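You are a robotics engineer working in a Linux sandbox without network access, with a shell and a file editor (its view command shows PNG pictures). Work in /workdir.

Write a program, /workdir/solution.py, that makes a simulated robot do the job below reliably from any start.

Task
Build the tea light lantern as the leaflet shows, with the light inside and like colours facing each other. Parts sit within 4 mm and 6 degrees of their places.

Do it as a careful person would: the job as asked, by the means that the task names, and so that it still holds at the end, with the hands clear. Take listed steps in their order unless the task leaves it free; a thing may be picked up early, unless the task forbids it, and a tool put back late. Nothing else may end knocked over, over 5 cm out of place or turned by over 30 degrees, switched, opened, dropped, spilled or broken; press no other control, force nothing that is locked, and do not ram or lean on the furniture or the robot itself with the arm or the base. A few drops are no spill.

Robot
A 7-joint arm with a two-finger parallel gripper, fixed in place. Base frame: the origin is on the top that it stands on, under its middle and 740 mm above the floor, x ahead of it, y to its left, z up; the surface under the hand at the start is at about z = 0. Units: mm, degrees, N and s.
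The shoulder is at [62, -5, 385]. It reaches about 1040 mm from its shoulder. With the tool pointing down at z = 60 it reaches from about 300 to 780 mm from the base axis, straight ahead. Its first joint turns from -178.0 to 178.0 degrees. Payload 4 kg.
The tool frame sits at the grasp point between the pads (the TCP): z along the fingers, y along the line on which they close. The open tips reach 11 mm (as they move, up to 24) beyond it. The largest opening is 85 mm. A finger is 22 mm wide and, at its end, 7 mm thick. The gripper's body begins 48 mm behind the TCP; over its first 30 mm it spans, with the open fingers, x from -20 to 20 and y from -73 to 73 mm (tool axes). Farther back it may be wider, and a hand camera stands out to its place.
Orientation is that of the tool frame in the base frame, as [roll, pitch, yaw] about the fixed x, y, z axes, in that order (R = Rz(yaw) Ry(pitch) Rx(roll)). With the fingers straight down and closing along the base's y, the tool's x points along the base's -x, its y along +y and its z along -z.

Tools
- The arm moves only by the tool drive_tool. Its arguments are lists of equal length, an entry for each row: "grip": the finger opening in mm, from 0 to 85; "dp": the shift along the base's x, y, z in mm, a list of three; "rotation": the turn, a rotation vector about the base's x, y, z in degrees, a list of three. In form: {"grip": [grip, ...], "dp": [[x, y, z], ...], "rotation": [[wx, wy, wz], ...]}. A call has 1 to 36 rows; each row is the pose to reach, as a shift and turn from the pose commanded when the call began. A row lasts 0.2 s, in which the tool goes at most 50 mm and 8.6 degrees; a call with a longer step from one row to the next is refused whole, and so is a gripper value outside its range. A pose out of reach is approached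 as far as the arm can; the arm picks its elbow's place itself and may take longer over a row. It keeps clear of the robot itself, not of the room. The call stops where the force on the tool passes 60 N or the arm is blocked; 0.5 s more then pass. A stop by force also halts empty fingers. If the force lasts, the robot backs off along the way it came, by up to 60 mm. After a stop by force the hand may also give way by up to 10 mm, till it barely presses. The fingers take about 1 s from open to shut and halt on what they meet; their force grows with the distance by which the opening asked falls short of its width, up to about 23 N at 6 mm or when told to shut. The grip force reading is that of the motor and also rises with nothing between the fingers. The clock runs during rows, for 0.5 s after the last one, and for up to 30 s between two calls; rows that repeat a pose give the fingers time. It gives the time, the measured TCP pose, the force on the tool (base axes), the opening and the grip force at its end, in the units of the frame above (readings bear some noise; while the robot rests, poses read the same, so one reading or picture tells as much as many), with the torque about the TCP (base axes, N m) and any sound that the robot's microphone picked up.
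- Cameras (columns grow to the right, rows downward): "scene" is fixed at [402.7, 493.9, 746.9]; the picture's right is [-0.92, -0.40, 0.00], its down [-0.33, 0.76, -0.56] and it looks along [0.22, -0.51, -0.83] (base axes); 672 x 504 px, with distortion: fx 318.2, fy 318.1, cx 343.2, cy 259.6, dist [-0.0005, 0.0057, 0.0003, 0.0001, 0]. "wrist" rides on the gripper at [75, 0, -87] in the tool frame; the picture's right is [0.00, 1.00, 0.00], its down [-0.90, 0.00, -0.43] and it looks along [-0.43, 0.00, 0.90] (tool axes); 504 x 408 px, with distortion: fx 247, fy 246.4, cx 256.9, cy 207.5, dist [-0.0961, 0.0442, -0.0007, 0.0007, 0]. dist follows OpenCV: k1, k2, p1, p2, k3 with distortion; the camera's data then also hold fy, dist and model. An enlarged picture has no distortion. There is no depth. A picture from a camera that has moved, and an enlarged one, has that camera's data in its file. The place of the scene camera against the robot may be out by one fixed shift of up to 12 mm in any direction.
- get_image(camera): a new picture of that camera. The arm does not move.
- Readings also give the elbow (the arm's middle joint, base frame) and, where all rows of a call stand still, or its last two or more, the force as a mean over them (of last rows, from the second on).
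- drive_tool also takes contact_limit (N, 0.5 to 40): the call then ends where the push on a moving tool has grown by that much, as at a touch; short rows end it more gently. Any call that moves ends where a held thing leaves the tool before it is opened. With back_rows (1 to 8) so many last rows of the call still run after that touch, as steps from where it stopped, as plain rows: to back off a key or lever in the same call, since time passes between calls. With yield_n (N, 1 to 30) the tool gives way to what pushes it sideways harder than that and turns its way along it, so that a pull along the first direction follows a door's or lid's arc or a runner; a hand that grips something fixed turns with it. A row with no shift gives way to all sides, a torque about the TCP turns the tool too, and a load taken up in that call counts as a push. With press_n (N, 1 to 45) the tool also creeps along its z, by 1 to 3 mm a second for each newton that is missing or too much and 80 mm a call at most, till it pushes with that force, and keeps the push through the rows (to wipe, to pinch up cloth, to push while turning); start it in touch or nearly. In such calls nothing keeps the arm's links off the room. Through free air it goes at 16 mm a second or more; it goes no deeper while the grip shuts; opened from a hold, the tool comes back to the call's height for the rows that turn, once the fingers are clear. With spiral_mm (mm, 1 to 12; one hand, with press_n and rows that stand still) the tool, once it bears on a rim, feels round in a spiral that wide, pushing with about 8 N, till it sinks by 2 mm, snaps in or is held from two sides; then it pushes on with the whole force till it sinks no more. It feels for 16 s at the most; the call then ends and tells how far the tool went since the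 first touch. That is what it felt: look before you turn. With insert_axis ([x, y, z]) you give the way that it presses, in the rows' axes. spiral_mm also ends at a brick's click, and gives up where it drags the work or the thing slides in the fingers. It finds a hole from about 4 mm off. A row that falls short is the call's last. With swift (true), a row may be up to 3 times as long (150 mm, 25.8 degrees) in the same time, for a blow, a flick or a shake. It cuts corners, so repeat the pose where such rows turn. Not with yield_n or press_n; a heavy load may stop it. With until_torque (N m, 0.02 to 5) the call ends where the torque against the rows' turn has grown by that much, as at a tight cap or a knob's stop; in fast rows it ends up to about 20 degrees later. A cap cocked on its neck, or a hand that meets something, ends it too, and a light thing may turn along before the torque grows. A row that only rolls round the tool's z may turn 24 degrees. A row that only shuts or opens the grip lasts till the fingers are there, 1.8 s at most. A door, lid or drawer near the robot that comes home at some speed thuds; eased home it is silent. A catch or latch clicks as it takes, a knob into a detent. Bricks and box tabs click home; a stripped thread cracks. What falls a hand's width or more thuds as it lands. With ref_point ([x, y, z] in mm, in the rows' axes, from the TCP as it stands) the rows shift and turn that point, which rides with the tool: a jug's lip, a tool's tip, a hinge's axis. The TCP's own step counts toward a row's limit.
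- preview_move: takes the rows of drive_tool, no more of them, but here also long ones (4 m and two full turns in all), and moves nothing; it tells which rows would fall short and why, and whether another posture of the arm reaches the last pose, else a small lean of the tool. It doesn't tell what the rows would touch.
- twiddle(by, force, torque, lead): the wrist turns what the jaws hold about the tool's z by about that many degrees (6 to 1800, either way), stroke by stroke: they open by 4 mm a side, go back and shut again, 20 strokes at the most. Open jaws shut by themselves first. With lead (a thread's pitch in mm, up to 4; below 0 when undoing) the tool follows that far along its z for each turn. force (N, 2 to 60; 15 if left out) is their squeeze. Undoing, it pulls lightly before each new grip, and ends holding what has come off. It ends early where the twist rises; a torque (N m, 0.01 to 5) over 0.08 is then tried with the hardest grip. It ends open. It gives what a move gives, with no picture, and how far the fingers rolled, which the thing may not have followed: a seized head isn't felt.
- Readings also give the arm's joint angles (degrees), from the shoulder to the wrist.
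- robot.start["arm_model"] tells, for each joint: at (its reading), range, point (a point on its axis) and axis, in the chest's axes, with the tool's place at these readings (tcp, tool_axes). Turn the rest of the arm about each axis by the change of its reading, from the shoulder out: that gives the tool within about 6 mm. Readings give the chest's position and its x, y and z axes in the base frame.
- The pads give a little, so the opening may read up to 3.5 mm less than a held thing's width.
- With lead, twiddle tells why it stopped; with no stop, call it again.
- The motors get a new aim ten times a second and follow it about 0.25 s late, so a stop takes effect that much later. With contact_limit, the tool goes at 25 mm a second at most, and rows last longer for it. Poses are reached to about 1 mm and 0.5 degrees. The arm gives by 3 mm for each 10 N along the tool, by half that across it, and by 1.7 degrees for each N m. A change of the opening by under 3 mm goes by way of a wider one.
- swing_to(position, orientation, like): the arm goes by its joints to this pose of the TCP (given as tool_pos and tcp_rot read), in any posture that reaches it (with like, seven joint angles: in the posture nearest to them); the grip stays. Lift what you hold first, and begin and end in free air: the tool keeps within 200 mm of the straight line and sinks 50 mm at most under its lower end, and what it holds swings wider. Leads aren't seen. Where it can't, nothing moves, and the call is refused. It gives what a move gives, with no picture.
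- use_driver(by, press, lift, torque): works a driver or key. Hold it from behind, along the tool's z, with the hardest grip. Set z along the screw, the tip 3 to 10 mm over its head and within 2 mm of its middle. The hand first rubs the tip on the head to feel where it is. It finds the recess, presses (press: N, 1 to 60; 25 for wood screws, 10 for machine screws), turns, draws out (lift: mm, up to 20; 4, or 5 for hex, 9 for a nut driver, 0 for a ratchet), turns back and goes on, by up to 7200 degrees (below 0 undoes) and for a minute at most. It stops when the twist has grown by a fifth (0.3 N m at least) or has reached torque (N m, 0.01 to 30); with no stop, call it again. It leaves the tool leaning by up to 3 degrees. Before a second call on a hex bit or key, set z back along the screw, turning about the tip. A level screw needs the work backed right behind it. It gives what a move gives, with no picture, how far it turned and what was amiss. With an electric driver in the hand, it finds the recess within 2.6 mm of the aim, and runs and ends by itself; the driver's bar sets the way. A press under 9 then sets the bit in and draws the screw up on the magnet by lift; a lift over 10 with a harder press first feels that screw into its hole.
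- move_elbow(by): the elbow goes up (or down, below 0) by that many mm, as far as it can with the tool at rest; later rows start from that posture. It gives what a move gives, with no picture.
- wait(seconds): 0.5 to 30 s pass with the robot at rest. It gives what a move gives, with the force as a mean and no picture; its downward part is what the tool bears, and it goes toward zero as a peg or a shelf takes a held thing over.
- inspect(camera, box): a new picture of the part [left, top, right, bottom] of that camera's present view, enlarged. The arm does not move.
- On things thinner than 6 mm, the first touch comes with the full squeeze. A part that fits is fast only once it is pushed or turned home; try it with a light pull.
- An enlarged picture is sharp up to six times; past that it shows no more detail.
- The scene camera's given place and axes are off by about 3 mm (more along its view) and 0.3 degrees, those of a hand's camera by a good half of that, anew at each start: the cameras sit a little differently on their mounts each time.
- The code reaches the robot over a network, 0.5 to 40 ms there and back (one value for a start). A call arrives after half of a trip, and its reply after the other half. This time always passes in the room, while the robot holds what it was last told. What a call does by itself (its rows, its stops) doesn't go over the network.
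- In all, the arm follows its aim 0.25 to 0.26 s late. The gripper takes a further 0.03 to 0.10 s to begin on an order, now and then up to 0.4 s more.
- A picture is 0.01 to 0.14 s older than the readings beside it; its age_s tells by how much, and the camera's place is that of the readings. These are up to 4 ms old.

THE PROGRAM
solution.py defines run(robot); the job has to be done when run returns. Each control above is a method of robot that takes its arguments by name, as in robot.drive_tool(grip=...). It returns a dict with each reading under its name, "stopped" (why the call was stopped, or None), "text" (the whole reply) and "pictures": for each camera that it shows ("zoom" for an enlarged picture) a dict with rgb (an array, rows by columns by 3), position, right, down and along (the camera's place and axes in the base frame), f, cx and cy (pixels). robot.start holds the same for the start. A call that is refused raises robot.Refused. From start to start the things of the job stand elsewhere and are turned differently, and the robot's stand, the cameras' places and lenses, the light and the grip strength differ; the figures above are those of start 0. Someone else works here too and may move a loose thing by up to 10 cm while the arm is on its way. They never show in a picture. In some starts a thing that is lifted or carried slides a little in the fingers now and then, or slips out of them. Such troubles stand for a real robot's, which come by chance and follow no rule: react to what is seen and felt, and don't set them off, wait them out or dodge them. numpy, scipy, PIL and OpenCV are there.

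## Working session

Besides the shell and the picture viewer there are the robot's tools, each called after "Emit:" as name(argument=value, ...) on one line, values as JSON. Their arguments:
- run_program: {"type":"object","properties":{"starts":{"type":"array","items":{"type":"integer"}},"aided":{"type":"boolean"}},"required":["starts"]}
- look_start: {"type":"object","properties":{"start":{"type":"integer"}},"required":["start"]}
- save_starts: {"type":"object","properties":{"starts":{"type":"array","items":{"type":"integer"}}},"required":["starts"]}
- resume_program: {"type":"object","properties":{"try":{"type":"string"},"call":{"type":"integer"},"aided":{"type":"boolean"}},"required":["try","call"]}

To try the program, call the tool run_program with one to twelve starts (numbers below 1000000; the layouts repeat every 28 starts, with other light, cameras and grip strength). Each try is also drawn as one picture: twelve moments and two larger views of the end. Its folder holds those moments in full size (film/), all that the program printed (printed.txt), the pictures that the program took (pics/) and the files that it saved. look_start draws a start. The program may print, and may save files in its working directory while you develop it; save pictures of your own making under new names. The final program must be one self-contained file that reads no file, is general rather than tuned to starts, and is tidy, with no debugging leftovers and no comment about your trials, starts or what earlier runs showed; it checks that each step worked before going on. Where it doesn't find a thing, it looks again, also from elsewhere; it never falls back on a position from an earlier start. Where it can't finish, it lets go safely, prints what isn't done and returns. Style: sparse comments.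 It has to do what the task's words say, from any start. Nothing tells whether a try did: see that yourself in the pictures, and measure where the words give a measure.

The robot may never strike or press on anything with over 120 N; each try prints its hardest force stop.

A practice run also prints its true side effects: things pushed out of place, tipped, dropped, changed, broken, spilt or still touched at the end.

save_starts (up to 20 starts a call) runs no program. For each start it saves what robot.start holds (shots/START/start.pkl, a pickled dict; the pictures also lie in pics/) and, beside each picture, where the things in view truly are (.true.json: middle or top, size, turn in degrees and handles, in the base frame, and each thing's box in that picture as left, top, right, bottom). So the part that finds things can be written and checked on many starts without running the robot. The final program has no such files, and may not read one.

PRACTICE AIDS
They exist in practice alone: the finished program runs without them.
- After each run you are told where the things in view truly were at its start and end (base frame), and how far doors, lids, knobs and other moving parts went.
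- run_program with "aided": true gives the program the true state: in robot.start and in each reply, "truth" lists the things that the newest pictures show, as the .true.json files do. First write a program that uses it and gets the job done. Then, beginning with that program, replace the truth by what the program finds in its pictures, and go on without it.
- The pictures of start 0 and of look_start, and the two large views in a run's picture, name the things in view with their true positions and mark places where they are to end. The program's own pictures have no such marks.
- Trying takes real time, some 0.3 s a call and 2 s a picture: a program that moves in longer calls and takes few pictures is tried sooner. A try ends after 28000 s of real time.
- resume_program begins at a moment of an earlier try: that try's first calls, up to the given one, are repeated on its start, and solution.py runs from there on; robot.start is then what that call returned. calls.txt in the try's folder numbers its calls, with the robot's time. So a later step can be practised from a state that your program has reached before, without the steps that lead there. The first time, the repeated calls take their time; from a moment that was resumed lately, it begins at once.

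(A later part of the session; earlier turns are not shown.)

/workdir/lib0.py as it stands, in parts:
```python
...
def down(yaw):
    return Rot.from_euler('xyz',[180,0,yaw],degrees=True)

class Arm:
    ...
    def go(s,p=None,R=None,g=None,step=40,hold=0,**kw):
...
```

View /workdir/v/a.png

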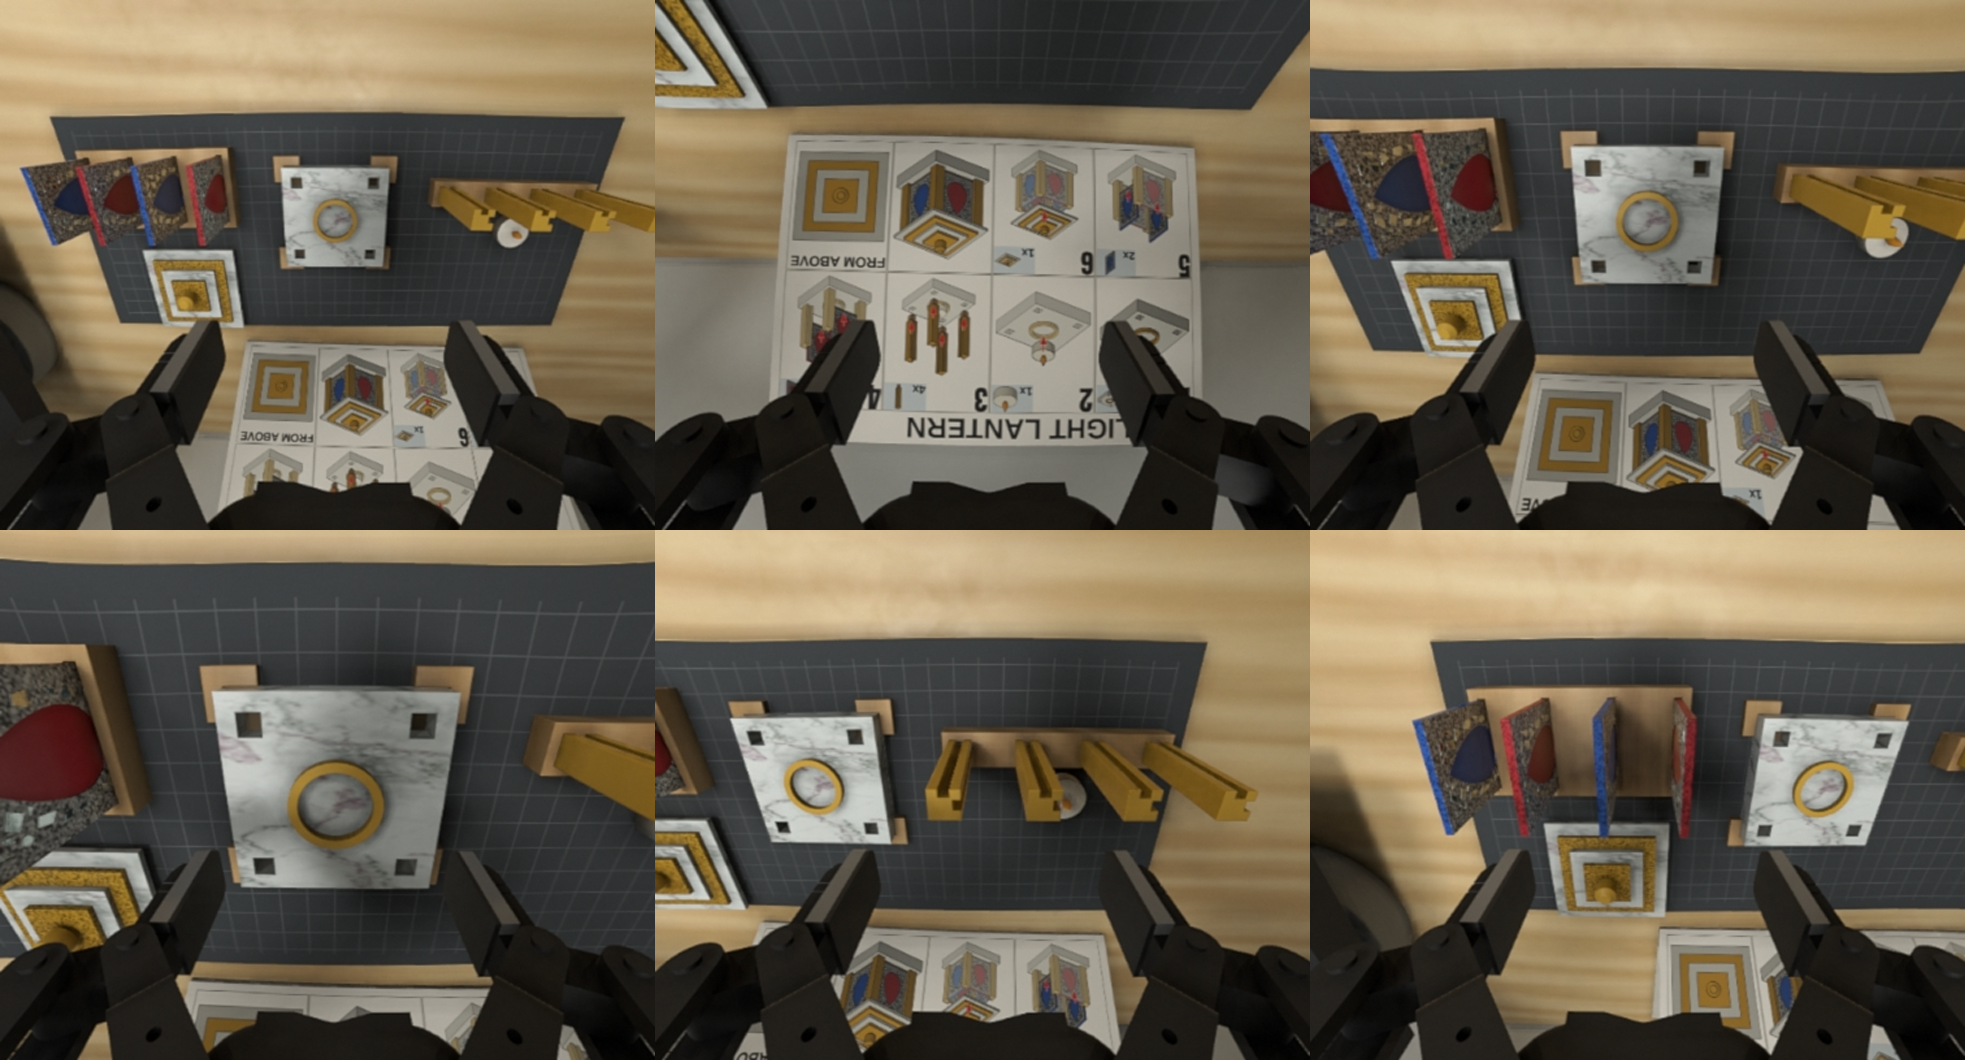

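View /workdir/v/b.png

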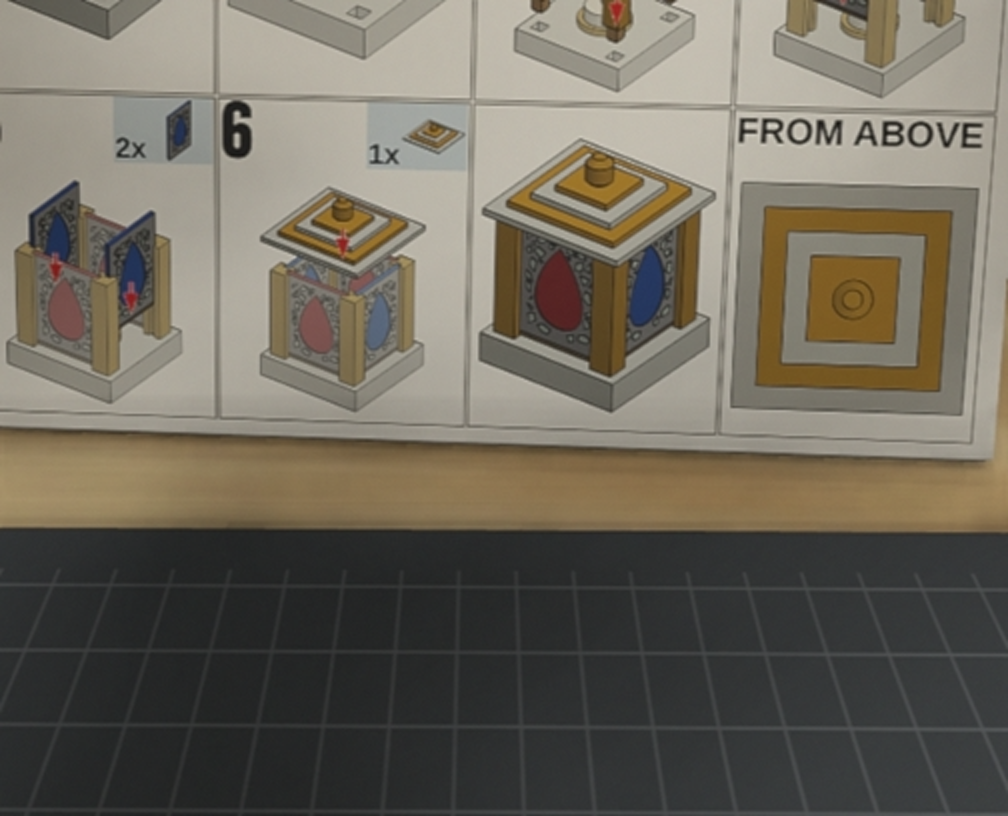

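```bash
cd /workdir; cat >> lib0.py <<'E'

def project(cam,P):
    P=np.atleast_2d(np.array(P,float))-cam['position']
    z=P@cam['along']; x=P@cam['right']/z; y=P@cam['down']/z
    if 'dist' in cam:
        k1,k2,p1,p2,k3=cam['dist']; r=x*x+y*y; s=1+k1*r+k2*r*r+k3*r**3
        x,y=x*s+2*p1*x*y+p2*(r+2*x*x),y*s+p1*(r+2*y*y)+2*p2*x*y
    return np.c_[cam['cx']+cam['f']*x,cam['cy']+cam.get('fy',cam['f'])*y]
def zoom(robot,cam,name,P,k):
    u,v=project(cam,P)[0]; h,w=cam['rgb'].shape[:2]
    b=[u-w/k/2,v-h/k/2,u+w/k/2,v+h/k/2]
    b=[max(0,b[0]),max(0,b[1]),min(w,b[2]),min(h,b[3])]
    o=robot.inspect(camera=name,box=[float(x) for x in b])
    print(o['text'],b)
    return o['pictures']['zoom']
E
cat lib0.py > solution.py; cat >> solution.py <<'E'
def run(robot):
    a=Arm(robot)
    a.go([550,215,330])
    a.go([550,215,300],down(90))
    R=Rot.from_euler('x',-45,degrees=True)*down(90)
    a.go([625,90,300],R)
    o=robot.get_image(camera='wrist')
    for x in (90,170,250,330):
        for y in (70,160):
            robot.inspect(camera='wrist',box=[x,y,x+110,y+100])
    a.go([550,185,260],down(90))
    a.go([550,185,100],down(90))
    c=robot.get_image(camera='wrist')['pictures']['wrist']
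    zoom(robot,c,'wrist',[550,185,38],2.2)
    zoom(robot,c,'wrist',[592,227,38],6)
    a.go([550,185,200],down(90))
    a.go([700,200,170],down(90))
    c=robot.get_image(camera='wrist')['pictures']['wrist']
    zoom(robot,c,'wrist',[675,215,128],5)
    zoom(robot,c,'wrist',[675,215,30],5)
    zoom(robot,c,'wrist',[764,170,30],5)
    a.go([400,215,170],down(90))
    c=robot.get_image(camera='wrist')['pictures']['wrist']
    zoom(robot,c,'wrist',[425,220,107],2.5)
    zoom(robot,c,'wrist',[425,255,20],5)
    a.go([365,85,170],down(90))
    a.go([365,85,110],down(90))
    c=robot.get_image(camera='wrist')['pictures']['wrist']
    zoom(robot,c,'wrist',[365,85,30],2.2)
    a.go([365,85,300],down(90))
E
```

```text
(no output)
```

Emit:
run_program(starts=[1])

```text
start 1: the program ran to its end; ended at 20 s after 32 calls; force stops 0; side effects: none; picture: runs/005_start1/film.png
truly, at the start (base frame, mm): battery tea light middle [764.0, 170.0, 27.0], turned -100.0 degrees; grooved lantern post middle [675.0, 215.0, 70.0], turned 0.0 degrees; grooved lantern post middle [728.0, 215.0, 70.0], turned 0.0 degrees; grooved lantern post middle [781.0, 215.0, 70.0], turned 0.0 degrees; grooved lantern post middle [834.0, 215.0, 70.0], turned 0.0 degrees; red window panel middle [425.0, 220.0, 58.0], turned -90.0 degrees; blue window panel middle [375.0, 220.0, 58.0], turned -90.0 degrees; red window panel middle [325.0, 220.0, 58.0], turned -90.0 degrees; blue window panel middle [275.0, 220.0, 58.0], turned -90.0 degrees; stepped lantern roof middle [365.0, 85.0, 33.0], turned -180.0 degrees; lantern leaflet middle [625.0, -112.0, 133.0], turned 178.0 degrees; marble lantern plinth middle [550.0, 185.0, 23.0], turned -180.0 degrees; black project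 board middle [550.0, 160.0, 15.0], turned -180.0 degrees
truly, at the end (base frame, mm): battery tea light middle [764.0, 170.0, 27.0], turned -100.0 degrees; grooved lantern post middle [675.0, 215.0, 70.0], turned 0.0 degrees; grooved lantern post middle [728.0, 215.0, 70.0], turned 0.0 degrees; grooved lantern post middle [781.0, 215.0, 70.0], turned 0.0 degrees; grooved lantern post middle [834.0, 215.0, 70.0], turned 0.0 degrees; red window panel middle [425.0, 220.0, 58.0], turned -90.0 degrees; blue window panel middle [375.0, 220.0, 58.0], turned -90.0 degrees; red window panel middle [325.0, 220.0, 58.0], turned -90.0 degrees; blue window panel middle [275.0, 220.0, 58.0], turned -90.0 degrees; stepped lantern roof middle [365.0, 85.0, 33.0], turned -180.0 degrees; black project board middle [550.0, 160.0, 15.0], turned -180.0 degrees; marble lantern plinth middle [550.0, 185.0, 23.0], turned -180.0 degrees; lantern leaflet middle [625.0, -112.0, 133.0], turned 178.0 degrees
 -14.0, 53.4, 48.1, 99.1, 51.7]
go [550. 185. 260.] -> [549.6, 186.3, 261.0] [179.7, 0.2, 89.9] [-0.1, 0.2, -0.2] 85.0 None [1.5, 41.1, -34.4, 82.2, 24.8, 64.1, 49.8]
go [550. 185. 100.] -> [549.4, 186.3, 100.1] [179.9, 0.1, 90.0] [0.1, 0.1, 0.8] 85.0 None [5.2, 54.2, -26.9, 89.6, 32.1, 44.0, 44.0]
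2.13 times; it has an f, cx and cy of its own [np.float64(142.89572819343616), np.float64(120.53196078582852), np.float64(371.9866372843452), np.float64(305.98650624037396)]
5.79 times; it has an f, cx and cy of its own [np.float64(283.8609414389631), np.float64(118.21611803071926), np.float64(367.8609414389631), np.float64(186.21611803071926)]
go [550. 185. 200.] -> [548.9, 185.7, 201.4] [179.9, 0.0, 90.0] [-0.6, -1.0, -0.9] 85.0 None [2.6, 45.2, -31.7, 86.2, 26.8, 56.2, 48.3]
go [700. 200. 170.] -> [698.6, 200.6, 171.7] [-179.7, 0.1, 90.0] [0.3, 1.4, 0.8] 85.0 None [8.2, 65.3, -29.0, 45.3, 27.1, 74.5, 60.9]
4.92 times; it has an f, cx and cy of its own [np.float64(166.53012969745853), np.float64(162.56213478478844), np.float64(267.3301296974585), np.float64(244.16213478478846)]
4.89 times; it has an f, cx and cy of its own [np.float64(182.08670311781282), np.float64(119.6485102879311), np.float64(282.88670311781283), np.float64(201.24851028793108)]
4.88 times; it has an f, cx and cy of its own [np.float64(270.59993638611905), np.float64(162.87023746788435), np.float64(371.399936386119), np.float64(244.47023746788437)]
go [400. 215. 170.] -> [400.0, 214.9, 171.0] [179.9, 0.1, 90.0] [0.3, -0.5, 0.0] 85.0 None [11.2, 36.5, -30.1, 112.6, 28.9, 38.5, 30.4]
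2.41 times; it has an f, cx and cy of its own [np.float64(192.72227569500342), np.float64(121.99116967518759), np.float64(394.32227569500344), np.float64(285.19116967518755)]
4.81 times; it has an f, cx and cy of its own [np.float64(232.64131011961288), np.float64(90.659285943488), np.float64(333.44131011961287), np.float64(172.259285943488)]
go [365.  85. 170.] -> [365.2, 83.4, 169.3] [180.0, 0.0, 90.0] [-0.9, 0.2, -0.9] 85.0 None [-7.9, 29.7, -30.6, 128.3, 31.2, 29.2, 42.9]
go [365.  85. 110.] -> [364.6, 83.0, 111.5] [-179.9, 0.1, 90.0] [0.3, -0.1, 0.4] 85.0 None [1.2, 37.5, -18.7, 130.7, 40.5, 17.5, 34.6]
2.13 times; it has an f, cx and cy of its own [np.float64(142.94394453017972), np.float64(105.39624042545628), np.float64(372.0348536210888), np.float64(290.8507858800017)]
go [365.  85. 300.] -> [364.9, 85.1, 298.9] [179.8, 0.1, 90.0] [-0.5, -0.2, 0.9] 85.0 None [-22.8, 13.9, -45.5, 117.4, 12.5, 53.3, 60.6]
```

```bash
cd /workdir; cat > mont.py <<'E'
import sys,cv2,numpy as np,os
def mont(files,out,cols=4,scale=1,rot=False,label=True):
    g=[]
    for f in files:
        im=cv2.imread(f) if isinstance(f,str) else f
        if rot: im=im[::-1,::-1]
        im=cv2.resize(im,(int(504*scale),int(504*scale*im.shape[0]/im.shape[1])),interpolation=cv2.INTER_AREA if scale<1 else cv2.INTER_CUBIC)
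        c=np.zeros((int(408*scale),int(504*scale),3),np.uint8); h=min(c.shape[0],im.shape[0]); c[:h]=im[:h]
        if label and isinstance(f,str): cv2.putText(c,os.path.basename(f)[:-4],(4,14),0,.45,(0,255,0),1)
        g.append(c)
    while len(g)%cols: g.append(g[0]*0)
    cv2.imwrite(out,np.vstack([np.hstack(g[i:i+cols]) for i in range(0,len(g),cols)]))
if __name__=='__main__':
    mont(sys.argv[4:],sys.argv[1],int(sys.argv[2]),float(sys.argv[3]))
E
ls runs/005_start1/pics/*.png | xargs -n1 basename | tr '\n' ' '; python3 -c "
from mont import *; import glob
z=sorted(glob.glob('runs/005_start1/pics/*zoom.png'))
mont([z[i] for i in (7,5,3,1,6,4,2,0)],'v/a.png',4,1,True)
mont(z[8:],'v/b.png',4,1)
"
```

```text
000_scene.png 000_wrist.png 005_wrist.png 006_zoom.png 007_zoom.png 008_zoom.png 009_zoom.png 010_zoom.png 011_zoom.png 012_zoom.png 013_zoom.png 016_wrist.png 017_zoom.png 018_zoom.png 022_wrist.png 023_zoom.png 024_zoom.png 025_zoom.png 027_wrist.png 028_zoom.png 029_zoom.png 033_wrist.png 034_zoom.png 
```

View /workdir/v/a.png

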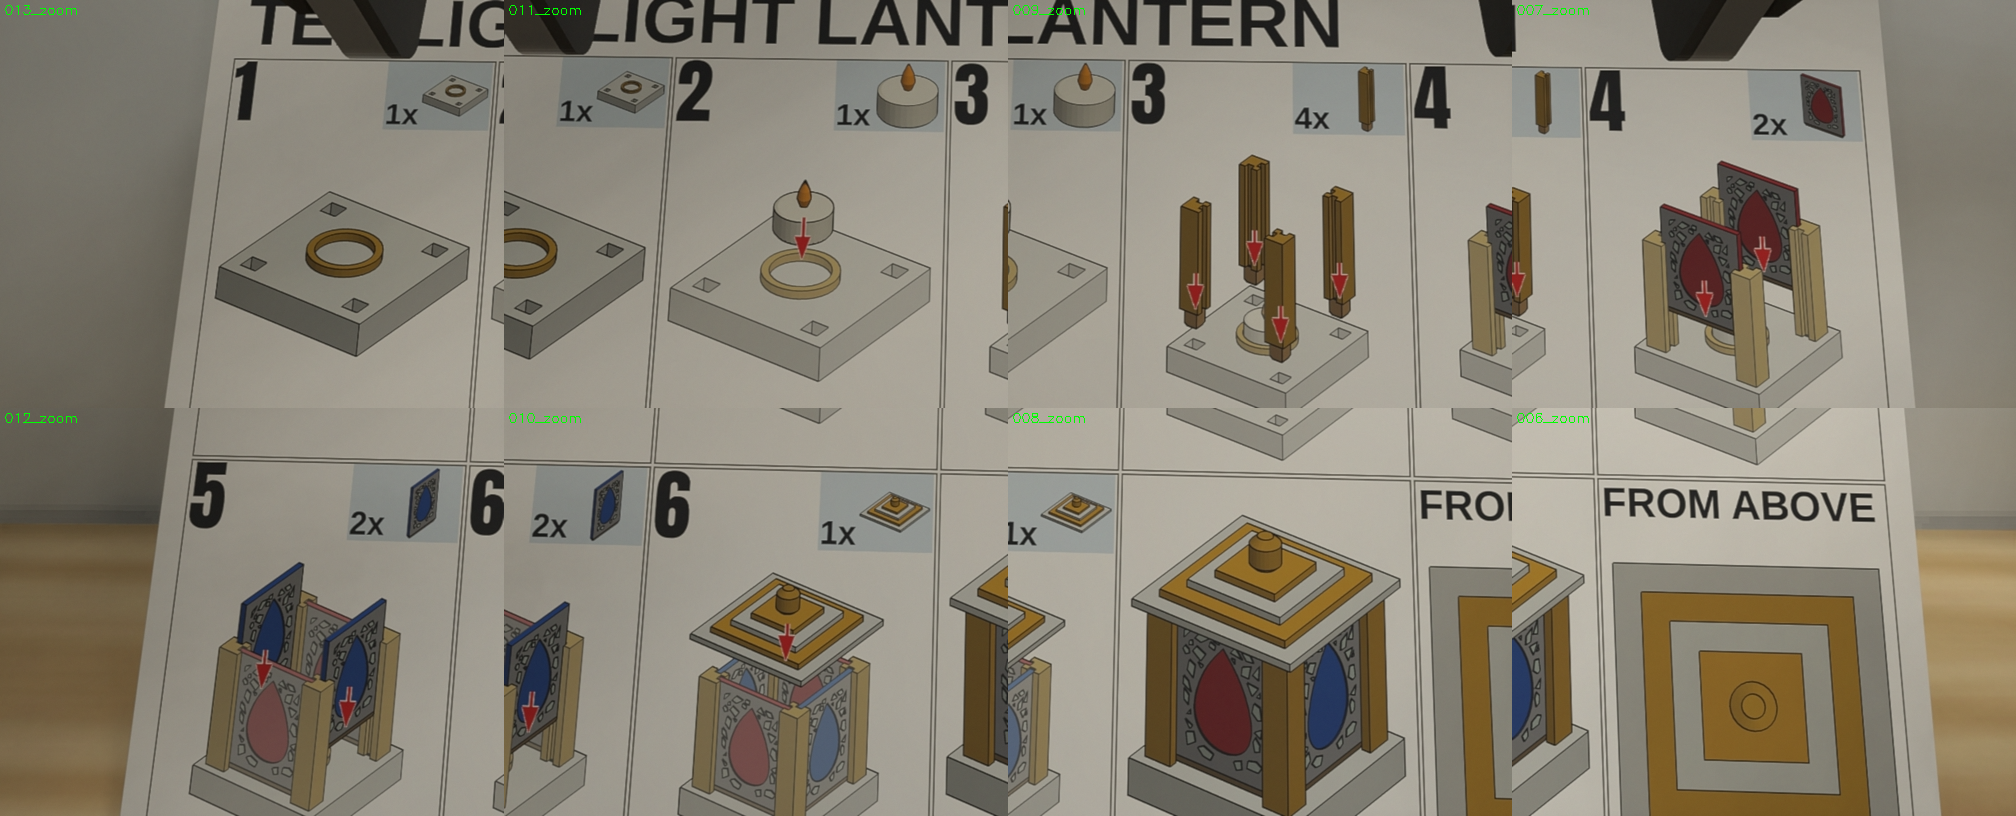

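View /workdir/v/b.png

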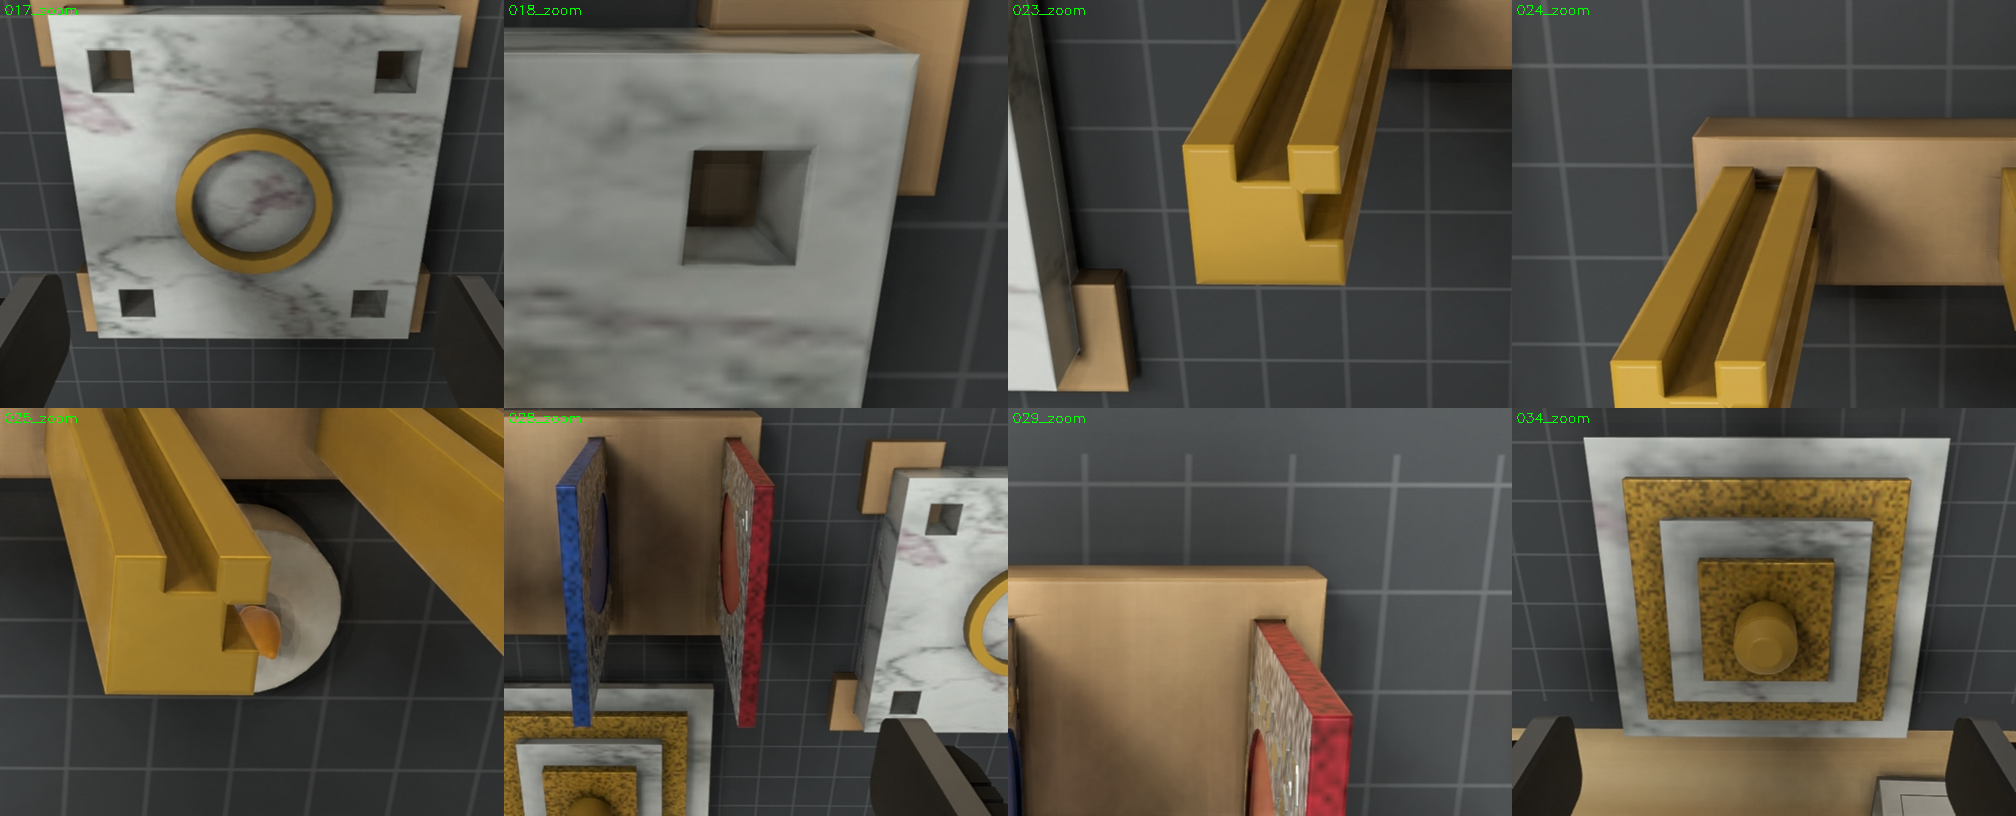

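```bash
cd /workdir; cat > tools.py <<'E'
import json,cv2,numpy as np
from lib0 import project
def load(path):
    c={k:(np.array(v) if isinstance(v,list) else v) for k,v in json.load(open(path+'.json')).items()}
    c['rgb']=cv2.imread(path+'.png')[:,:,::-1].copy()
    return c
def rect(c,cx,cy,z,half,res,grid=None):
    n=int(2*half/res)
    u=(np.arange(n)+.5)*res-half
    X,Y=np.meshgrid(cx+u,cy-u)
    p=project(c,np.c_[X.ravel(),Y.ravel(),np.full(n*n,z)]).astype(np.float32)
    im=cv2.remap(c['rgb'][:,:,::-1],p[:,0].reshape(n,n),p[:,1].reshape(n,n),cv2.INTER_CUBIC).copy()
    if grid:
        for k in np.arange(-int(half/grid),int(half/grid)+1)*grid:
            q=int(round((k+half)/res))
            for a in np.arange(-int(half/grid),int(half/grid)+1)*grid:
                r=int(round((a+half)/res)); cv2.circle(im,(q,r),1,(0,255,0) if k and a else (0,0,255),-1)
    return im
def back(c,u,v,z):
    d=c['along']+(u-c['cx'])/c['f']*c['right']+(v-c['cy'])/c['f']*c['down']
    return c['position']+d*(z-c['position'][2])/d[2]
E
python3 -c "
from tools import *
np.set_printoptions(precision=2,suppress=True)
L=lambda n:load('runs/005_start1/pics/%03d_zoom'%n)
c=L(17)
for p in [(87,50),(130,50),(133,93),(92,93),(379,51),(422,51),(415,93),(374,93),(119,290),(153,290),(155,317),(122,317),(354,291),(388,291),(384,318),(351,318),(99,338),(408,339),(461,15),(47,14)]: print(p,back(c,*p,38))
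c=L(18)
for p in [(694,150),(815,150),(796,265),(682,265),(919,54)]: print(p,back(c,p[0]-504,p[1],38))
c=L(23)
for p in [(1183,146),(1234,146),(1236,181),(1288,147),(1340,147),(1341,193),(1303,194),(1305,239),(1343,239),(1345,284),(1197,283)]: print(p,back(c,p[0]-1008,p[1],128))
c=L(28)
for p in [(556,486),(576,486),(590,726),(573,726),(754,486),(774,486),(755,727),(738,727)]: print(p,back(c,p[0]-504,p[1]-408,107))
c=L(34)
for z in (18,20,22):
  for p in [(1584,437),(1950,438),(1906,737),(1624,736)]: print(p,back(c,p[0]-1512,p[1]-408,z))
print(c['position'],c['f'],c['cx'],c['cy'])
"
```

```text
(87, 50) [503.75 233.16  38.  ]
(130, 50) [515.79 233.15  38.  ]
(133, 93) [515.44 220.88  38.  ]
(92, 93) [503.55 220.9   38.  ]
(379, 51) [585.65 232.8   38.  ]
(422, 51) [597.74 232.79  38.  ]
(415, 93) [597.39 220.78  38.  ]
(374, 93) [585.45 220.79  38.  ]
(119, 290) [503.82 151.24  38.  ]
(153, 290) [515.62 151.21  38.  ]
(155, 317) [515.39 139.46  38.  ]
(122, 317) [503.61 139.5   38.  ]
(354, 291) [585.56 150.57  38.  ]
(388, 291) [597.42 150.53  38.  ]
(384, 318) [597.32 138.73  38.  ]
(351, 318) [585.48 138.77  38.  ]
(99, 338) [494.22 129.93  38.  ]
(408, 339) [607.17 129.06  38.  ]
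(461, 15) [607.05 242.45  38.  ]
(47, 14) [494.18 242.79  38.  ]
(694, 150) [585.19 232.95  38.  ]
(815, 150) [597.69 232.94  38.  ]
(796, 265) [597.36 220.86  38.  ]
(682, 265) [585.16 220.87  38.  ]
(919, 54) [606.8 242.4  38. ]
(1183, 146) [666.2  222.45 128.  ]
(1234, 146) [672.13 222.46 128.  ]
(1236, 181) [672.02 218.02 128.  ]
(1288, 147) [678.41 222.34 128.  ]
(1340, 147) [684.47 222.35 128.  ]
(1341, 193) [684.34 216.49 128.  ]
(1303, 194) [679.83 216.35 128.  ]
(1305, 239) [679.74 210.41 128.  ]
(1343, 239) [684.33 210.42 128.  ]
(1345, 284) [684.32 204.26 128.  ]
(1197, 283) [666.15 204.36 128.  ]
(556, 486) [372.84 255.33 107.  ]
(576, 486) [377.93 255.33 107.  ]
(590, 726) [377.62 181.45 107.  ]
(573, 726) [372.39 181.46 107.  ]
(754, 486) [423.23 255.33 107.  ]
(774, 486) [428.33 255.33 107.  ]
(755, 727) [428.47 181.02 107.  ]
(738, 727) [423.23 181.03 107.  ]
(1584, 437) [306.31 141.98  18.  ]
(1950, 438) [425.4  141.73  18.  ]
(1906, 737) [425.07  22.63  18.  ]
(1624, 736) [305.8   23.04  18.  ]
(1584, 437) [306.96 142.16  20.  ]
(1950, 438) [424.73 141.91  20.  ]
(1906, 737) [424.4   24.12  20.  ]
(1624, 736) [306.45  24.53  20.  ]
(1584, 437) [307.6  142.34  22.  ]
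(1950, 438) [424.06 142.09  22.  ]
(1906, 737) [423.74  25.62  22.  ]
(1624, 736) [307.1   26.02  22.  ]
[364.7 158.2 199.7] 525.6 251.1 224.8
```

```bash
cd /workdir; cat lib0.py > solution.py; cat >> solution.py <<'E'
def run(robot):
    import time
    a=Arm(robot)
    a.go([550,215,380])
    o=robot.preview_move(grip=[85]*3,dp=[[100,0,0],[200,0,-100],[400,0,-200]],rotation=[[0,0,0]]*3); print({k:v for k,v in o.items() if k!='truth'})
    o=robot.preview_move(grip=[85]*2,dp=[[0,0,0],[0,0,-100]],rotation=[[0,0,100],[0,0,170]]); print(o['text'])
    o=robot.preview_move(grip=[85]*2,dp=[[0,0,0],[0,0,-100]],rotation=[[0,0,-100],[0,0,-170]]); print(o['text'])
    a.go([550,215,380],down(90))
    o=robot.swing_to(position=[550,185,300],orientation=[180,0,0],like=[-20,35,0,80,0,65,-20]); print(o['text'])
    a.p=np.array([550,185,300.]);a.R=down(0)
    c=robot.get_image(camera='scene')['pictures']['scene']
    zoom(robot,c,'scene',[550,185,420],2)
    for yaw in (0,90,180,-90):
        if yaw==-90: 
            a.go(R=down(90)); a.go(R=down(0))
        a.go([550,185,230],down(yaw),hold=2)
        c=robot.get_image(camera='wrist')['pictures']['wrist']
        zoom(robot,c,'wrist',[550,185,34],3)
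        if yaw==90:
            c=robot.get_image(camera='scene')['pictures']['scene']
            zoom(robot,c,'scene',[550,185,350],2)
        a.go([550,185,130],down(yaw),hold=2)
        c=robot.get_image(camera='wrist')['pictures']['wrist']
        zoom(robot,c,'wrist',[550,185,34],2.2)
        a.go([550,185,200])
    a.go(R=down(0))
    print('small steps')
    for d in ([.3,0,0],[.3,0,0],[.3,0,0],[-.3,0,0],[-.3,0,0],[-.3,0,0],[0,.3,0],[0,.3,0],[0,.3,0],[0,-.3,0],[0,-.3,0],[0,-.3,0],[0,-1,0],[0,1,0],[1,0,0],[-1,0,0],[0,0,-5],[0,0,-5],[0,0,-10],[0,0,-20],[0,0,0],[0,0,0],[0,0,5],[0,0,0]):
        a.go(a.p+d)
    print(robot.wait(seconds=3)['text'])
    a.go([550,185,250])
E
```

```text
(no output)
```

Emit:
run_program(starts=[1])

```text
start 1: the program ran to its end; ended at 62 s after 67 calls; force stops 0; side effects: none; picture: runs/006_start1/film.png
truly, at the start (base frame, mm): battery tea light middle [764.0, 170.0, 27.0], turned -100.0 degrees; grooved lantern post middle [675.0, 215.0, 70.0], turned 0.0 degrees; grooved lantern post middle [728.0, 215.0, 70.0], turned 0.0 degrees; grooved lantern post middle [781.0, 215.0, 70.0], turned 0.0 degrees; grooved lantern post middle [834.0, 215.0, 70.0], turned 0.0 degrees; red window panel middle [425.0, 220.0, 58.0], turned -90.0 degrees; blue window panel middle [375.0, 220.0, 58.0], turned -90.0 degrees; red window panel middle [325.0, 220.0, 58.0], turned -90.0 degrees; blue window panel middle [275.0, 220.0, 58.0], turned -90.0 degrees; stepped lantern roof middle [365.0, 85.0, 33.0], turned -180.0 degrees; lantern leaflet middle [625.0, -112.0, 133.0], turned 178.0 degrees; marble lantern plinth middle [550.0, 185.0, 23.0], turned -180.0 degrees; black project board middle [550.0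, 160.0, 15.0], turned -180.0 degrees
truly, at the end (base frame, mm): battery tea light middle [764.0, 170.0, 27.0], turned -100.0 degrees; grooved lantern post middle [675.0, 215.0, 70.0], turned 0.0 degrees; grooved lantern post middle [728.0, 215.0, 70.0], turned 0.0 degrees; grooved lantern post middle [781.0, 215.0, 70.0], turned 0.0 degrees; grooved lantern post middle [834.0, 215.0, 70.0], turned 0.0 degrees; red window panel middle [425.0, 220.0, 58.0], turned -90.0 degrees; blue window panel middle [375.0, 220.0, 58.0], turned -90.0 degrees; red window panel middle [325.0, 220.0, 58.0], turned -90.0 degrees; blue window panel middle [275.0, 220.0, 58.0], turned -90.0 degrees; stepped lantern roof middle [365.0, 85.0, 33.0], turned -180.0 degrees; marble lantern plinth middle [550.0, 185.0, 23.0], turned -180.0 degrees; black project board middle [550.0, 160.0, 15.0], turned -180.0 degrees; lantern leaflet middle [625.0, -112.0, 133.0], turned 178.0 degrees
5.0 None [10.4, 42.5, -17.3, 86.6, 14.7, 53.2, -32.4]
go [550.  185.3 200. ] -> [549.8, 185.1, 199.6] [179.9, -0.1, -0.1] [0.1, 0.0, -1.0] 85.0 None [10.5, 42.5, -17.3, 86.6, 14.7, 53.2, -32.4]
go [550. 185. 200.] -> [549.8, 185.1, 199.6] [179.9, -0.1, -0.1] [-0.1, 0.0, 0.0] 85.0 None [10.5, 42.5, -17.3, 86.6, 14.7, 53.2, -32.4]
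go [550. 184. 200.] -> [550.1, 184.0, 200.9] [179.9, -0.1, -0.1] [0.4, 0.4, -0.1] 85.0 None [10.3, 42.4, -17.3, 86.6, 14.7, 53.3, -32.3]
go [550. 185. 200.] -> [550.0, 185.1, 200.9] [179.9, -0.1, -0.1] [0.0, 0.4, 0.1] 85.0 None [10.5, 42.4, -17.3, 86.5, 14.7, 53.3, -32.4]
go [551. 185. 200.] -> [550.9, 185.4, 200.6] [179.9, -0.1, -0.1] [0.8, 0.2, 0.6] 85.0 None [10.5, 42.5, -17.3, 86.3, 14.7, 53.4, -32.3]
go [550. 185. 200.] -> [549.6, 185.2, 200.5] [179.9, -0.1, -0.1] [-0.1, -0.6, -0.9] 85.0 None [10.5, 42.4, -17.3, 86.5, 14.7, 53.3, -32.4]
go [550. 185. 195.] -> [549.8, 184.9, 195.1] [179.8, 0.0, -0.1] [-1.0, 0.3, 0.0] 85.0 None [10.6, 42.9, -17.1, 86.7, 14.8, 52.6, -32.5]
go [550. 185. 190.] -> [550.2, 185.3, 190.5] [179.8, -0.1, -0.1] [-0.7, 0.8, -0.5] 85.0 None [10.7, 43.3, -17.0, 86.9, 14.9, 52.0, -32.6]
go [550. 185. 180.] -> [549.9, 184.2, 180.2] [179.8, -0.1, -0.1] [0.7, -0.2, 0.1] 85.0 None [10.8, 44.1, -16.6, 87.6, 15.2, 50.6, -32.7]
go [550. 185. 160.] -> [549.6, 184.8, 160.5] [179.9, -0.1, -0.1] [0.1, -0.4, 0.1] 85.0 None [10.3, 46.0, -17.5, 88.4, 17.1, 48.2, -34.3]
go [550. 185. 160.] -> [549.2, 184.7, 160.5] [179.9, -0.1, -0.1] [0.1, 0.4, -0.8] 85.0 None [10.3, 46.0, -17.5, 88.5, 17.1, 48.1, -34.3]
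go [550. 185. 160.] -> [549.3, 184.7, 160.5] [179.9, -0.1, -0.1] [0.8, -1.0, -0.3] 85.0 None [10.3, 46.0, -17.5, 88.5, 17.1, 48.1, -34.3]
go [550. 185. 165.] -> [549.8, 184.8, 165.9] [179.9, -0.1, -0.1] [0.0, -0.6, 0.4] 85.0 None [10.2, 45.6, -17.6, 88.1, 16.9, 48.9, -34.1]
go [550. 185. 165.] -> [549.8, 184.9, 165.5] [179.9, -0.1, -0.1] [0.5, 0.3, 0.8] 85.0 None [10.2, 45.6, -17.6, 88.1, 16.9, 48.9, -34.1]
time: 60.5
tool_pos: [549.9, 184.8, 165.6]
tcp_rot: [179.9, -0.1, -0.1]
contact_force: [-1.0, 0.6, -0.1]
mean force: [0.02, -0.08, 0.13]
wrist_torque: [0.0, -0.03, -0.02]
finger_gap: 85.0
grip_force: 0.0
joint angles: [10.2, 45.6, -17.6, 88.1, 16.9, 48.9, -34.1]
elbow: [354.5, 49.8, 681.2]
chest position: [-0.0, 0.2, 384.9]
chest axes: [[1.0, 0.0, 0.0], [0.0, 1.0, 0.0], [0.0, 0.0, 1.0]]
go [550. 185. 250.] -> [550.7, 186.2, 251.8] [179.9, -0.1, -0.1] [0.0, 0.0, 0.0] 85.0 None [9.5, 38.8, -19.3, 82.9, 13.9, 60.5, -31.7]
```

```bash
cd /workdir; cat runs/006_start1/printed.txt | cut -c1-700; ls runs/006_start1/pics/*.png | xargs -n1 basename | tr '\n' ' '
```

```text
go [550. 215. 380.] -> [549.3, 216.4, 380.7] [-179.9, -0.1, 179.9] [0.5, -0.6, -1.1] 85.0 None [-2.1, 42.9, -57.0, 65.5, 34.9, 88.3, 132.3]
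{'stopped': None, 'text': 'would fall short: row 2, 3 (row 2: joint 4 at its end (1 is at the shoulder); short by 24.0 mm and 0.0 degrees; no clear posture reaches the last pose from here)', 'would fall short': 'row 2, 3 (row 2: joint 4 at its end (1 is at the shoulder); short by 24.0 mm and 0.0 degrees; no clear posture reaches the last pose from here)', 'pictures': {}}
would fall short: row 1, 2 (row 1: joint 6, 7 at its end (1 is at the shoulder); short by 2.0 mm and 36.0 degrees; another posture of the arm reaches the last pose)
every row is in reach
go [550. 215. 380.] -> [550.2, 215.9, 380.4] [-180.0, 0.1, 89.8] [0.3, 0.6, -0.2] 85.0 None [5.3, 37.0, -36.7, 65.8, 21.3, 83.6, 51.2]
time: 9.1
tool_pos: [549.8, 185.0, 300.4]
tcp_rot: [-179.9, 0.2, 0.2]
contact_force: [0.1, 0.4, -0.2]
wrist_torque: [-0.04, -0.02, -0.03]
finger_gap: 85.0
grip_force: 0.0
joint angles: [9.3, 35.7, -19.3, 78.6, 11.7, 67.9, -29.5]
elbow: [300.2, 32.5, 729.2]
chest position: [-0.0, 0.2, 384.9]
chest axes: [[1.0, 0.0, 0.0], [0.0, 1.0, 0.0], [0.0, 0.0, 1.0]]
2.00 times; it has an f, cx and cy of its own [np.float64(100.62611726030309), np.float64(23.182335287704632), np.float64(436.6261172603031), np.float64(275.18233528770463)]
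go [550. 185. 230.] -> [550.2, 187.1, 230.9] [-179.9, 0.0, 0.2] [-0.3, 0.4, -0.1] 85.0 None [10.3, 40.1, -17.7, 84.5, 13.3, 57.5, -31.1]
2.92 times; it has an f, cx and cy of its own [np.float64(175.0763416571101), np.float64(93.10915428257127), np.float64(343.0763416571101), np.float64(229.10915428257127)]
go [550. 185. 130.] -> [549.1, 186.1, 129.1] [-179.9, 0.0, 0.2] [0.3, 0.8, 0.2] 85.0 None [11.3, 48.9, -15.8, 89.4, 16.9, 44.1, -33.9]
2.13 times; it has an f, cx and cy of its own [np.float64(143.80516400247646), np.float64(100.28857446742032), np.float64(372.89607309338555), np.float64(285.7431199219658)]
go [550. 185. 200.] -> [548.8, 184.4, 199.7] [-179.8, -0.1, 0.1] [-0.9, -0.4, -0.5] 85.0 None [10.1, 42.3, -17.5, 87.0, 14.5, 52.8, -31.9]
go [550. 185. 230.] -> [550.1, 185.5, 230.1] [179.8, -0.1, 89.9] [0.2, 0.1, 0.3] 85.0 None [-2.3, 45.5, -41.2, 84.2, 32.1, 62.2, 44.5]
2.92 times; it has an f, cx and cy of its own [np.float64(171.85703991983115), np.float64(93.50281430831245), np.float64(339.85703991983115), np.float64(229.50281430831245)]
2.00 times; it has an f, cx and cy of its own [np.float64(109.86858641309209), np.float64(58.15550169385526), np.float64(445.8685864130921), np.float64(310.1555016938553)]
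go [550. 185. 130.] -> [549.2, 185.5, 131.8] [179.9, -0.1, 89.9] [0.0, 0.1, 1.0] 85.0 None [-0.2, 53.5, -36.6, 89.0, 38.4, 50.4, 39.5]
2.13 times; it has an f, cx and cy of its own [np.float64(142.92186825891073), np.float64(100.4731415464419), np.float64(372.01277734981977), np.float64(285.92768700098736)]
go [550. 185. 200.] -> [549.4, 186.7, 201.1] [179.8, -0.1, 89.8] [0.4, -0.1, -1.3] 85.0 None [-1.6, 47.7, -40.0, 86.1, 33.9, 58.4, 42.8]
go [550. 185. 230.] -> [549.7, 185.4, 229.4] [179.9, 0.2, 179.9] [-0.9, 0.1, -0.3] 85.0 None [-10.3, 54.1, -61.4, 84.0, 48.8, 70.9, 122.7]
2.92 times; it has an f, cx and cy of its own [np.float64(172.4226336577794), np.float64(92.86944118853955), np.float64(340.4226336577794), np.float64(228.86944118853955)]
go [550. 185. 130.] -> [549.9, 183.9, 130.0] [179.9, 0.2, 179.9] [-0.2, 0.4, 0.3] 85.0 None [-8.7, 61.9, -55.8, 88.7, 56.7, 60.8, 117.5]
2.13 times; it has an f, cx and cy of its own [np.float64(143.5164179227522), np.float64(100.3213181219937), np.float64(372.60732701366123), np.float64(285.7758635765391)]
go [550. 185. 200.] -> [550.3, 183.3, 199.9] [179.9, 0.2, 179.8] [0.7, -0.1, -0.5] 85.0 None [-10.1, 56.1, -59.7, 86.0, 50.9, 67.5, 121.3]
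go [550. 185. 200.] -> [549.6, 185.7, 200.2] [180.0, 0.1, 89.9] [0.0, 0.3, 0.5] 85.0 None [-1.7, 48.1, -40.4, 85.8, 34.4, 59.0, 42.6]
go [550. 185. 200.] -> [550.7, 184.7, 199.6] [-179.8, 0.0, -0.1] [-0.6, -0.2, 0.1] 85.0 None [9.9, 42.6, -17.7, 86.4, 14.6, 53.2, -32.1]
go [550. 185. 230.] -> [549.6, 185.0, 230.6] [-179.9, 0.1, -90.1] [0.0, 0.5, 0.2] 85.0 None [23.9, 38.3, 5.7, 85.5, -4.3, 56.2, -107.2]
2.92 times; it has an f, cx and cy of its own [np.float64(173.2531710260364), np.float64(92.7005311475661), np.float64(341.2531710260364), np.float64(228.7005311475661)]
go [550. 185. 130.] -> [549.1, 185.2, 130.4] [-179.9, 0.1, -90.1] [0.1, 0.7, -0.6] 85.0 None [23.8, 47.1, 5.4, 90.2, -5.9, 42.7, -105.8]
2.13 times; it has an f, cx and cy of its own [np.float64(141.65193374567863), np.float64(100.42988725092533), np.float64(370.74284283658767), np.float64(285.8844327054708)]
go [550. 185. 200.] -> [550.4, 184.9, 200.0] [-179.8, 0.1, -90.1] [-1.2, -1.3, -0.9] 85.0 None [24.4, 40.8, 6.5, 87.4, -5.5, 51.8, -106.1]
go [550. 185. 200.] -> [550.3, 185.0, 199.1] [179.9, -0.1, 0.1] [0.1, 0.2, 0.8] 85.0 None [10.4, 42.6, -17.4, 86.5, 14.8, 53.2, -32.3]
small steps
go [550.3 185.  200. ] -> [550.2, 185.0, 199.1] [179.9, -0.1, -0.1] [1.2, 0.0, -0.4] 85.0 None [10.4, 42.6, -17.3, 86.5, 14.8, 53.1, -32.4]
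go [550.6 185.  200. ] -> [550.3, 185.0, 199.2] [179.9, -0.1, -0.1] [-0.9, 0.2, -0.1] 85.0 None [10.4, 42.6, -17.3, 86.5, 14.8, 53.1, -32.4]
go [550.9 185.  200. ] -> [551.1, 185.2, 200.2] [179.9, -0.1, -0.1] [0.0, -0.3, 0.8] 85.0 None [10.4, 42.6, -17.3, 86.2, 14.7, 53.4, -32.3]
go [550.6 185.  200. ] -> [550.7, 185.5, 200.1] [179.9, -0.1, -0.1] [-0.7, -0.2, -0.2] 85.0 None [10.5, 42.5, -17.3, 86.4, 14.7, 53.3, -32.4]
go [550.3 185.  200. ] -> [550.0, 185.0, 200.0] [179.9, -0.1, -0.1] [-0.1, 0.8, -0.7] 85.0 None [10.4, 42.5, -17.3, 86.6, 14.7, 53.2, -32.4]
go [550. 185. 200.] -> [550.0, 185.0, 200.1] [179.9, -0.1, -0.1] [0.3, 0.0, -0.6] 85.0 None [10.4, 42.5, -17.3, 86.6, 14.7, 53.2, -32.4]
go [550.  185.3 200. ] -> [550.0, 185.0, 200.0] [179.9, -0.1, -0.1] [0.1, 0.0, -0.6] 85.0 None [10.4, 42.5, -17.3, 86.6, 14.7, 53.2, -32.4]
go [550.  185.6 200. ] -> [550.7, 185.2, 199.8] [179.9, -0.1, -0.1] [-0.9, 0.3, 0.3] 85.0 None [10.4, 42.6, -17.3, 86.3, 14.7, 53.3, -32.3]
go [550.  185.9 200. ] -> [550.5, 186.3, 199.7] [179.9, -0.1, -0.1] [1.0, -0.7, 0.5] 85.0 None [10.6, 42.6, -17.3, 86.3, 14.7, 53.3, -32.5]
go [550.  185.6 200. ] -> [549.8, 184.9, 199.6] [179.9, -0.1, -0.1] [0.1, 0.8, 0.5] 85.0 None [10.4, 42.5, -17.3, 86.6, 14.7, 53.2, -32.4]
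go [550.  185.3 200. ] -> [549.8, 185.1, 199.6] [179.9, -0.1, -0.1] [0.1, 0.0, -1.0] 85.0 None [10.5, 42.5, -17.3, 86.6, 14.7, 53.2, -32.4]
go [550. 185. 200.] -> [549.8, 185.1, 199.6] [179.9, -0.1, -0.1] [-0.1, 0.0, 0.0] 85.0 None [10.5, 42.5, -17.3, 86.6, 14.7, 53.2, -32.4]
go [550. 184. 200.] -> [550.1, 184.0, 200.9] [179.9, -0.1, -0.1] [0.4, 0.4, -0.1] 85.0 None [10.3, 42.4, -17.3, 86.6, 14.7, 53.3, -32.3]
go [550. 185. 200.] -> [550.0, 185.1, 200.9] [179.9, -0.1, -0.1] [0.0, 0.4, 0.1] 85.0 None [10.5, 42.4, -17.3, 86.5, 14.7, 53.3, -32.4]
go [551. 185. 200.] -> [550.9, 185.4, 200.6] [179.9, -0.1, -0.1] [0.8, 0.2, 0.6] 85.0 None [10.5, 42.5, -17.3, 86.3, 14.7, 53.4, -32.3]
go [550. 185. 200.] -> [549.6, 185.2, 200.5] [179.9, -0.1, -0.1] [-0.1, -0.6, -0.9] 85.0 None [10.5, 42.4, -17.3, 86.5, 14.7, 53.3, -32.4]
go [550. 185. 195.] -> [549.8, 184.9, 195.1] [179.8, 0.0, -0.1] [-1.0, 0.3, 0.0] 85.0 None [10.6, 42.9, -17.1, 86.7, 14.8, 52.6, -32.5]
go [550. 185. 190.] -> [550.2, 185.3, 190.5] [179.8, -0.1, -0.1] [-0.7, 0.8, -0.5] 85.0 None [10.7, 43.3, -17.0, 86.9, 14.9, 52.0, -32.6]
go [550. 185. 180.] -> [549.9, 184.2, 180.2] [179.8, -0.1, -0.1] [0.7, -0.2, 0.1] 85.0 None [10.8, 44.1, -16.6, 87.6, 15.2, 50.6, -32.7]
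go [550. 185. 160.] -> [549.6, 184.8, 160.5] [179.9, -0.1, -0.1] [0.1, -0.4, 0.1] 85.0 None [10.3, 46.0, -17.5, 88.4, 17.1, 48.2, -34.3]
go [550. 185. 160.] -> [549.2, 184.7, 160.5] [179.9, -0.1, -0.1] [0.1, 0.4, -0.8] 85.0 None [10.3, 46.0, -17.5, 88.5, 17.1, 48.1, -34.3]
go [550. 185. 160.] -> [549.3, 184.7, 160.5] [179.9, -0.1, -0.1] [0.8, -1.0, -0.3] 85.0 None [10.3, 46.0, -17.5, 88.5, 17.1, 48.1, -34.3]
go [550. 185. 165.] -> [549.8, 184.8, 165.9] [179.9, -0.1, -0.1] [0.0, -0.6, 0.4] 85.0 None [10.2, 45.6, -17.6, 88.1, 16.9, 48.9, -34.1]
go [550. 185. 165.] -> [549.8, 184.9, 165.5] [179.9, -0.1, -0.1] [0.5, 0.3, 0.8] 85.0 None [10.2, 45.6, -17.6, 88.1, 16.9, 48.9, -34.1]
time: 60.5
tool_pos: [549.9, 184.8, 165.6]
tcp_rot: [179.9, -0.1, -0.1]
contact_force: [-1.0, 0.6, -0.1]
mean force: [0.02, -0.08, 0.13]
wrist_torque: [0.0, -0.03, -0.02]
finger_gap: 85.0
grip_force: 0.0
joint angles: [10.2, 45.6, -17.6, 88.1, 16.9, 48.9, -34.1]
elbow: [354.5, 49.8, 681.2]
chest position: [-0.0, 0.2, 384.9]
chest axes: [[1.0, 0.0, 0.0], [0.0, 1.0, 0.0], [0.0, 0.0, 1.0]]
go [550. 185. 250.] -> [550.7, 186.2, 251.8] [179.9, -0.1, -0.1] [0.0, 0.0, 0.0] 85.0 None [9.5, 38.8, -19.3, 82.9, 13.9, 60.5, -31.7]
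000_scene.png 000_wrist.png 008_scene.png 009_zoom.png 011_wrist.png 012_zoom.png 014_wrist.png 015_zoom.png 019_wrist.png 020_zoom.png 021_scene.png 022_zoom.png 024_wrist.png 025_zoom.png 029_wrist.png 030_zoom.png 032_wrist.png 033_zoom.png 040_wrist.png 041_zoom.png 043_wrist.png 044_zoom.png 
```

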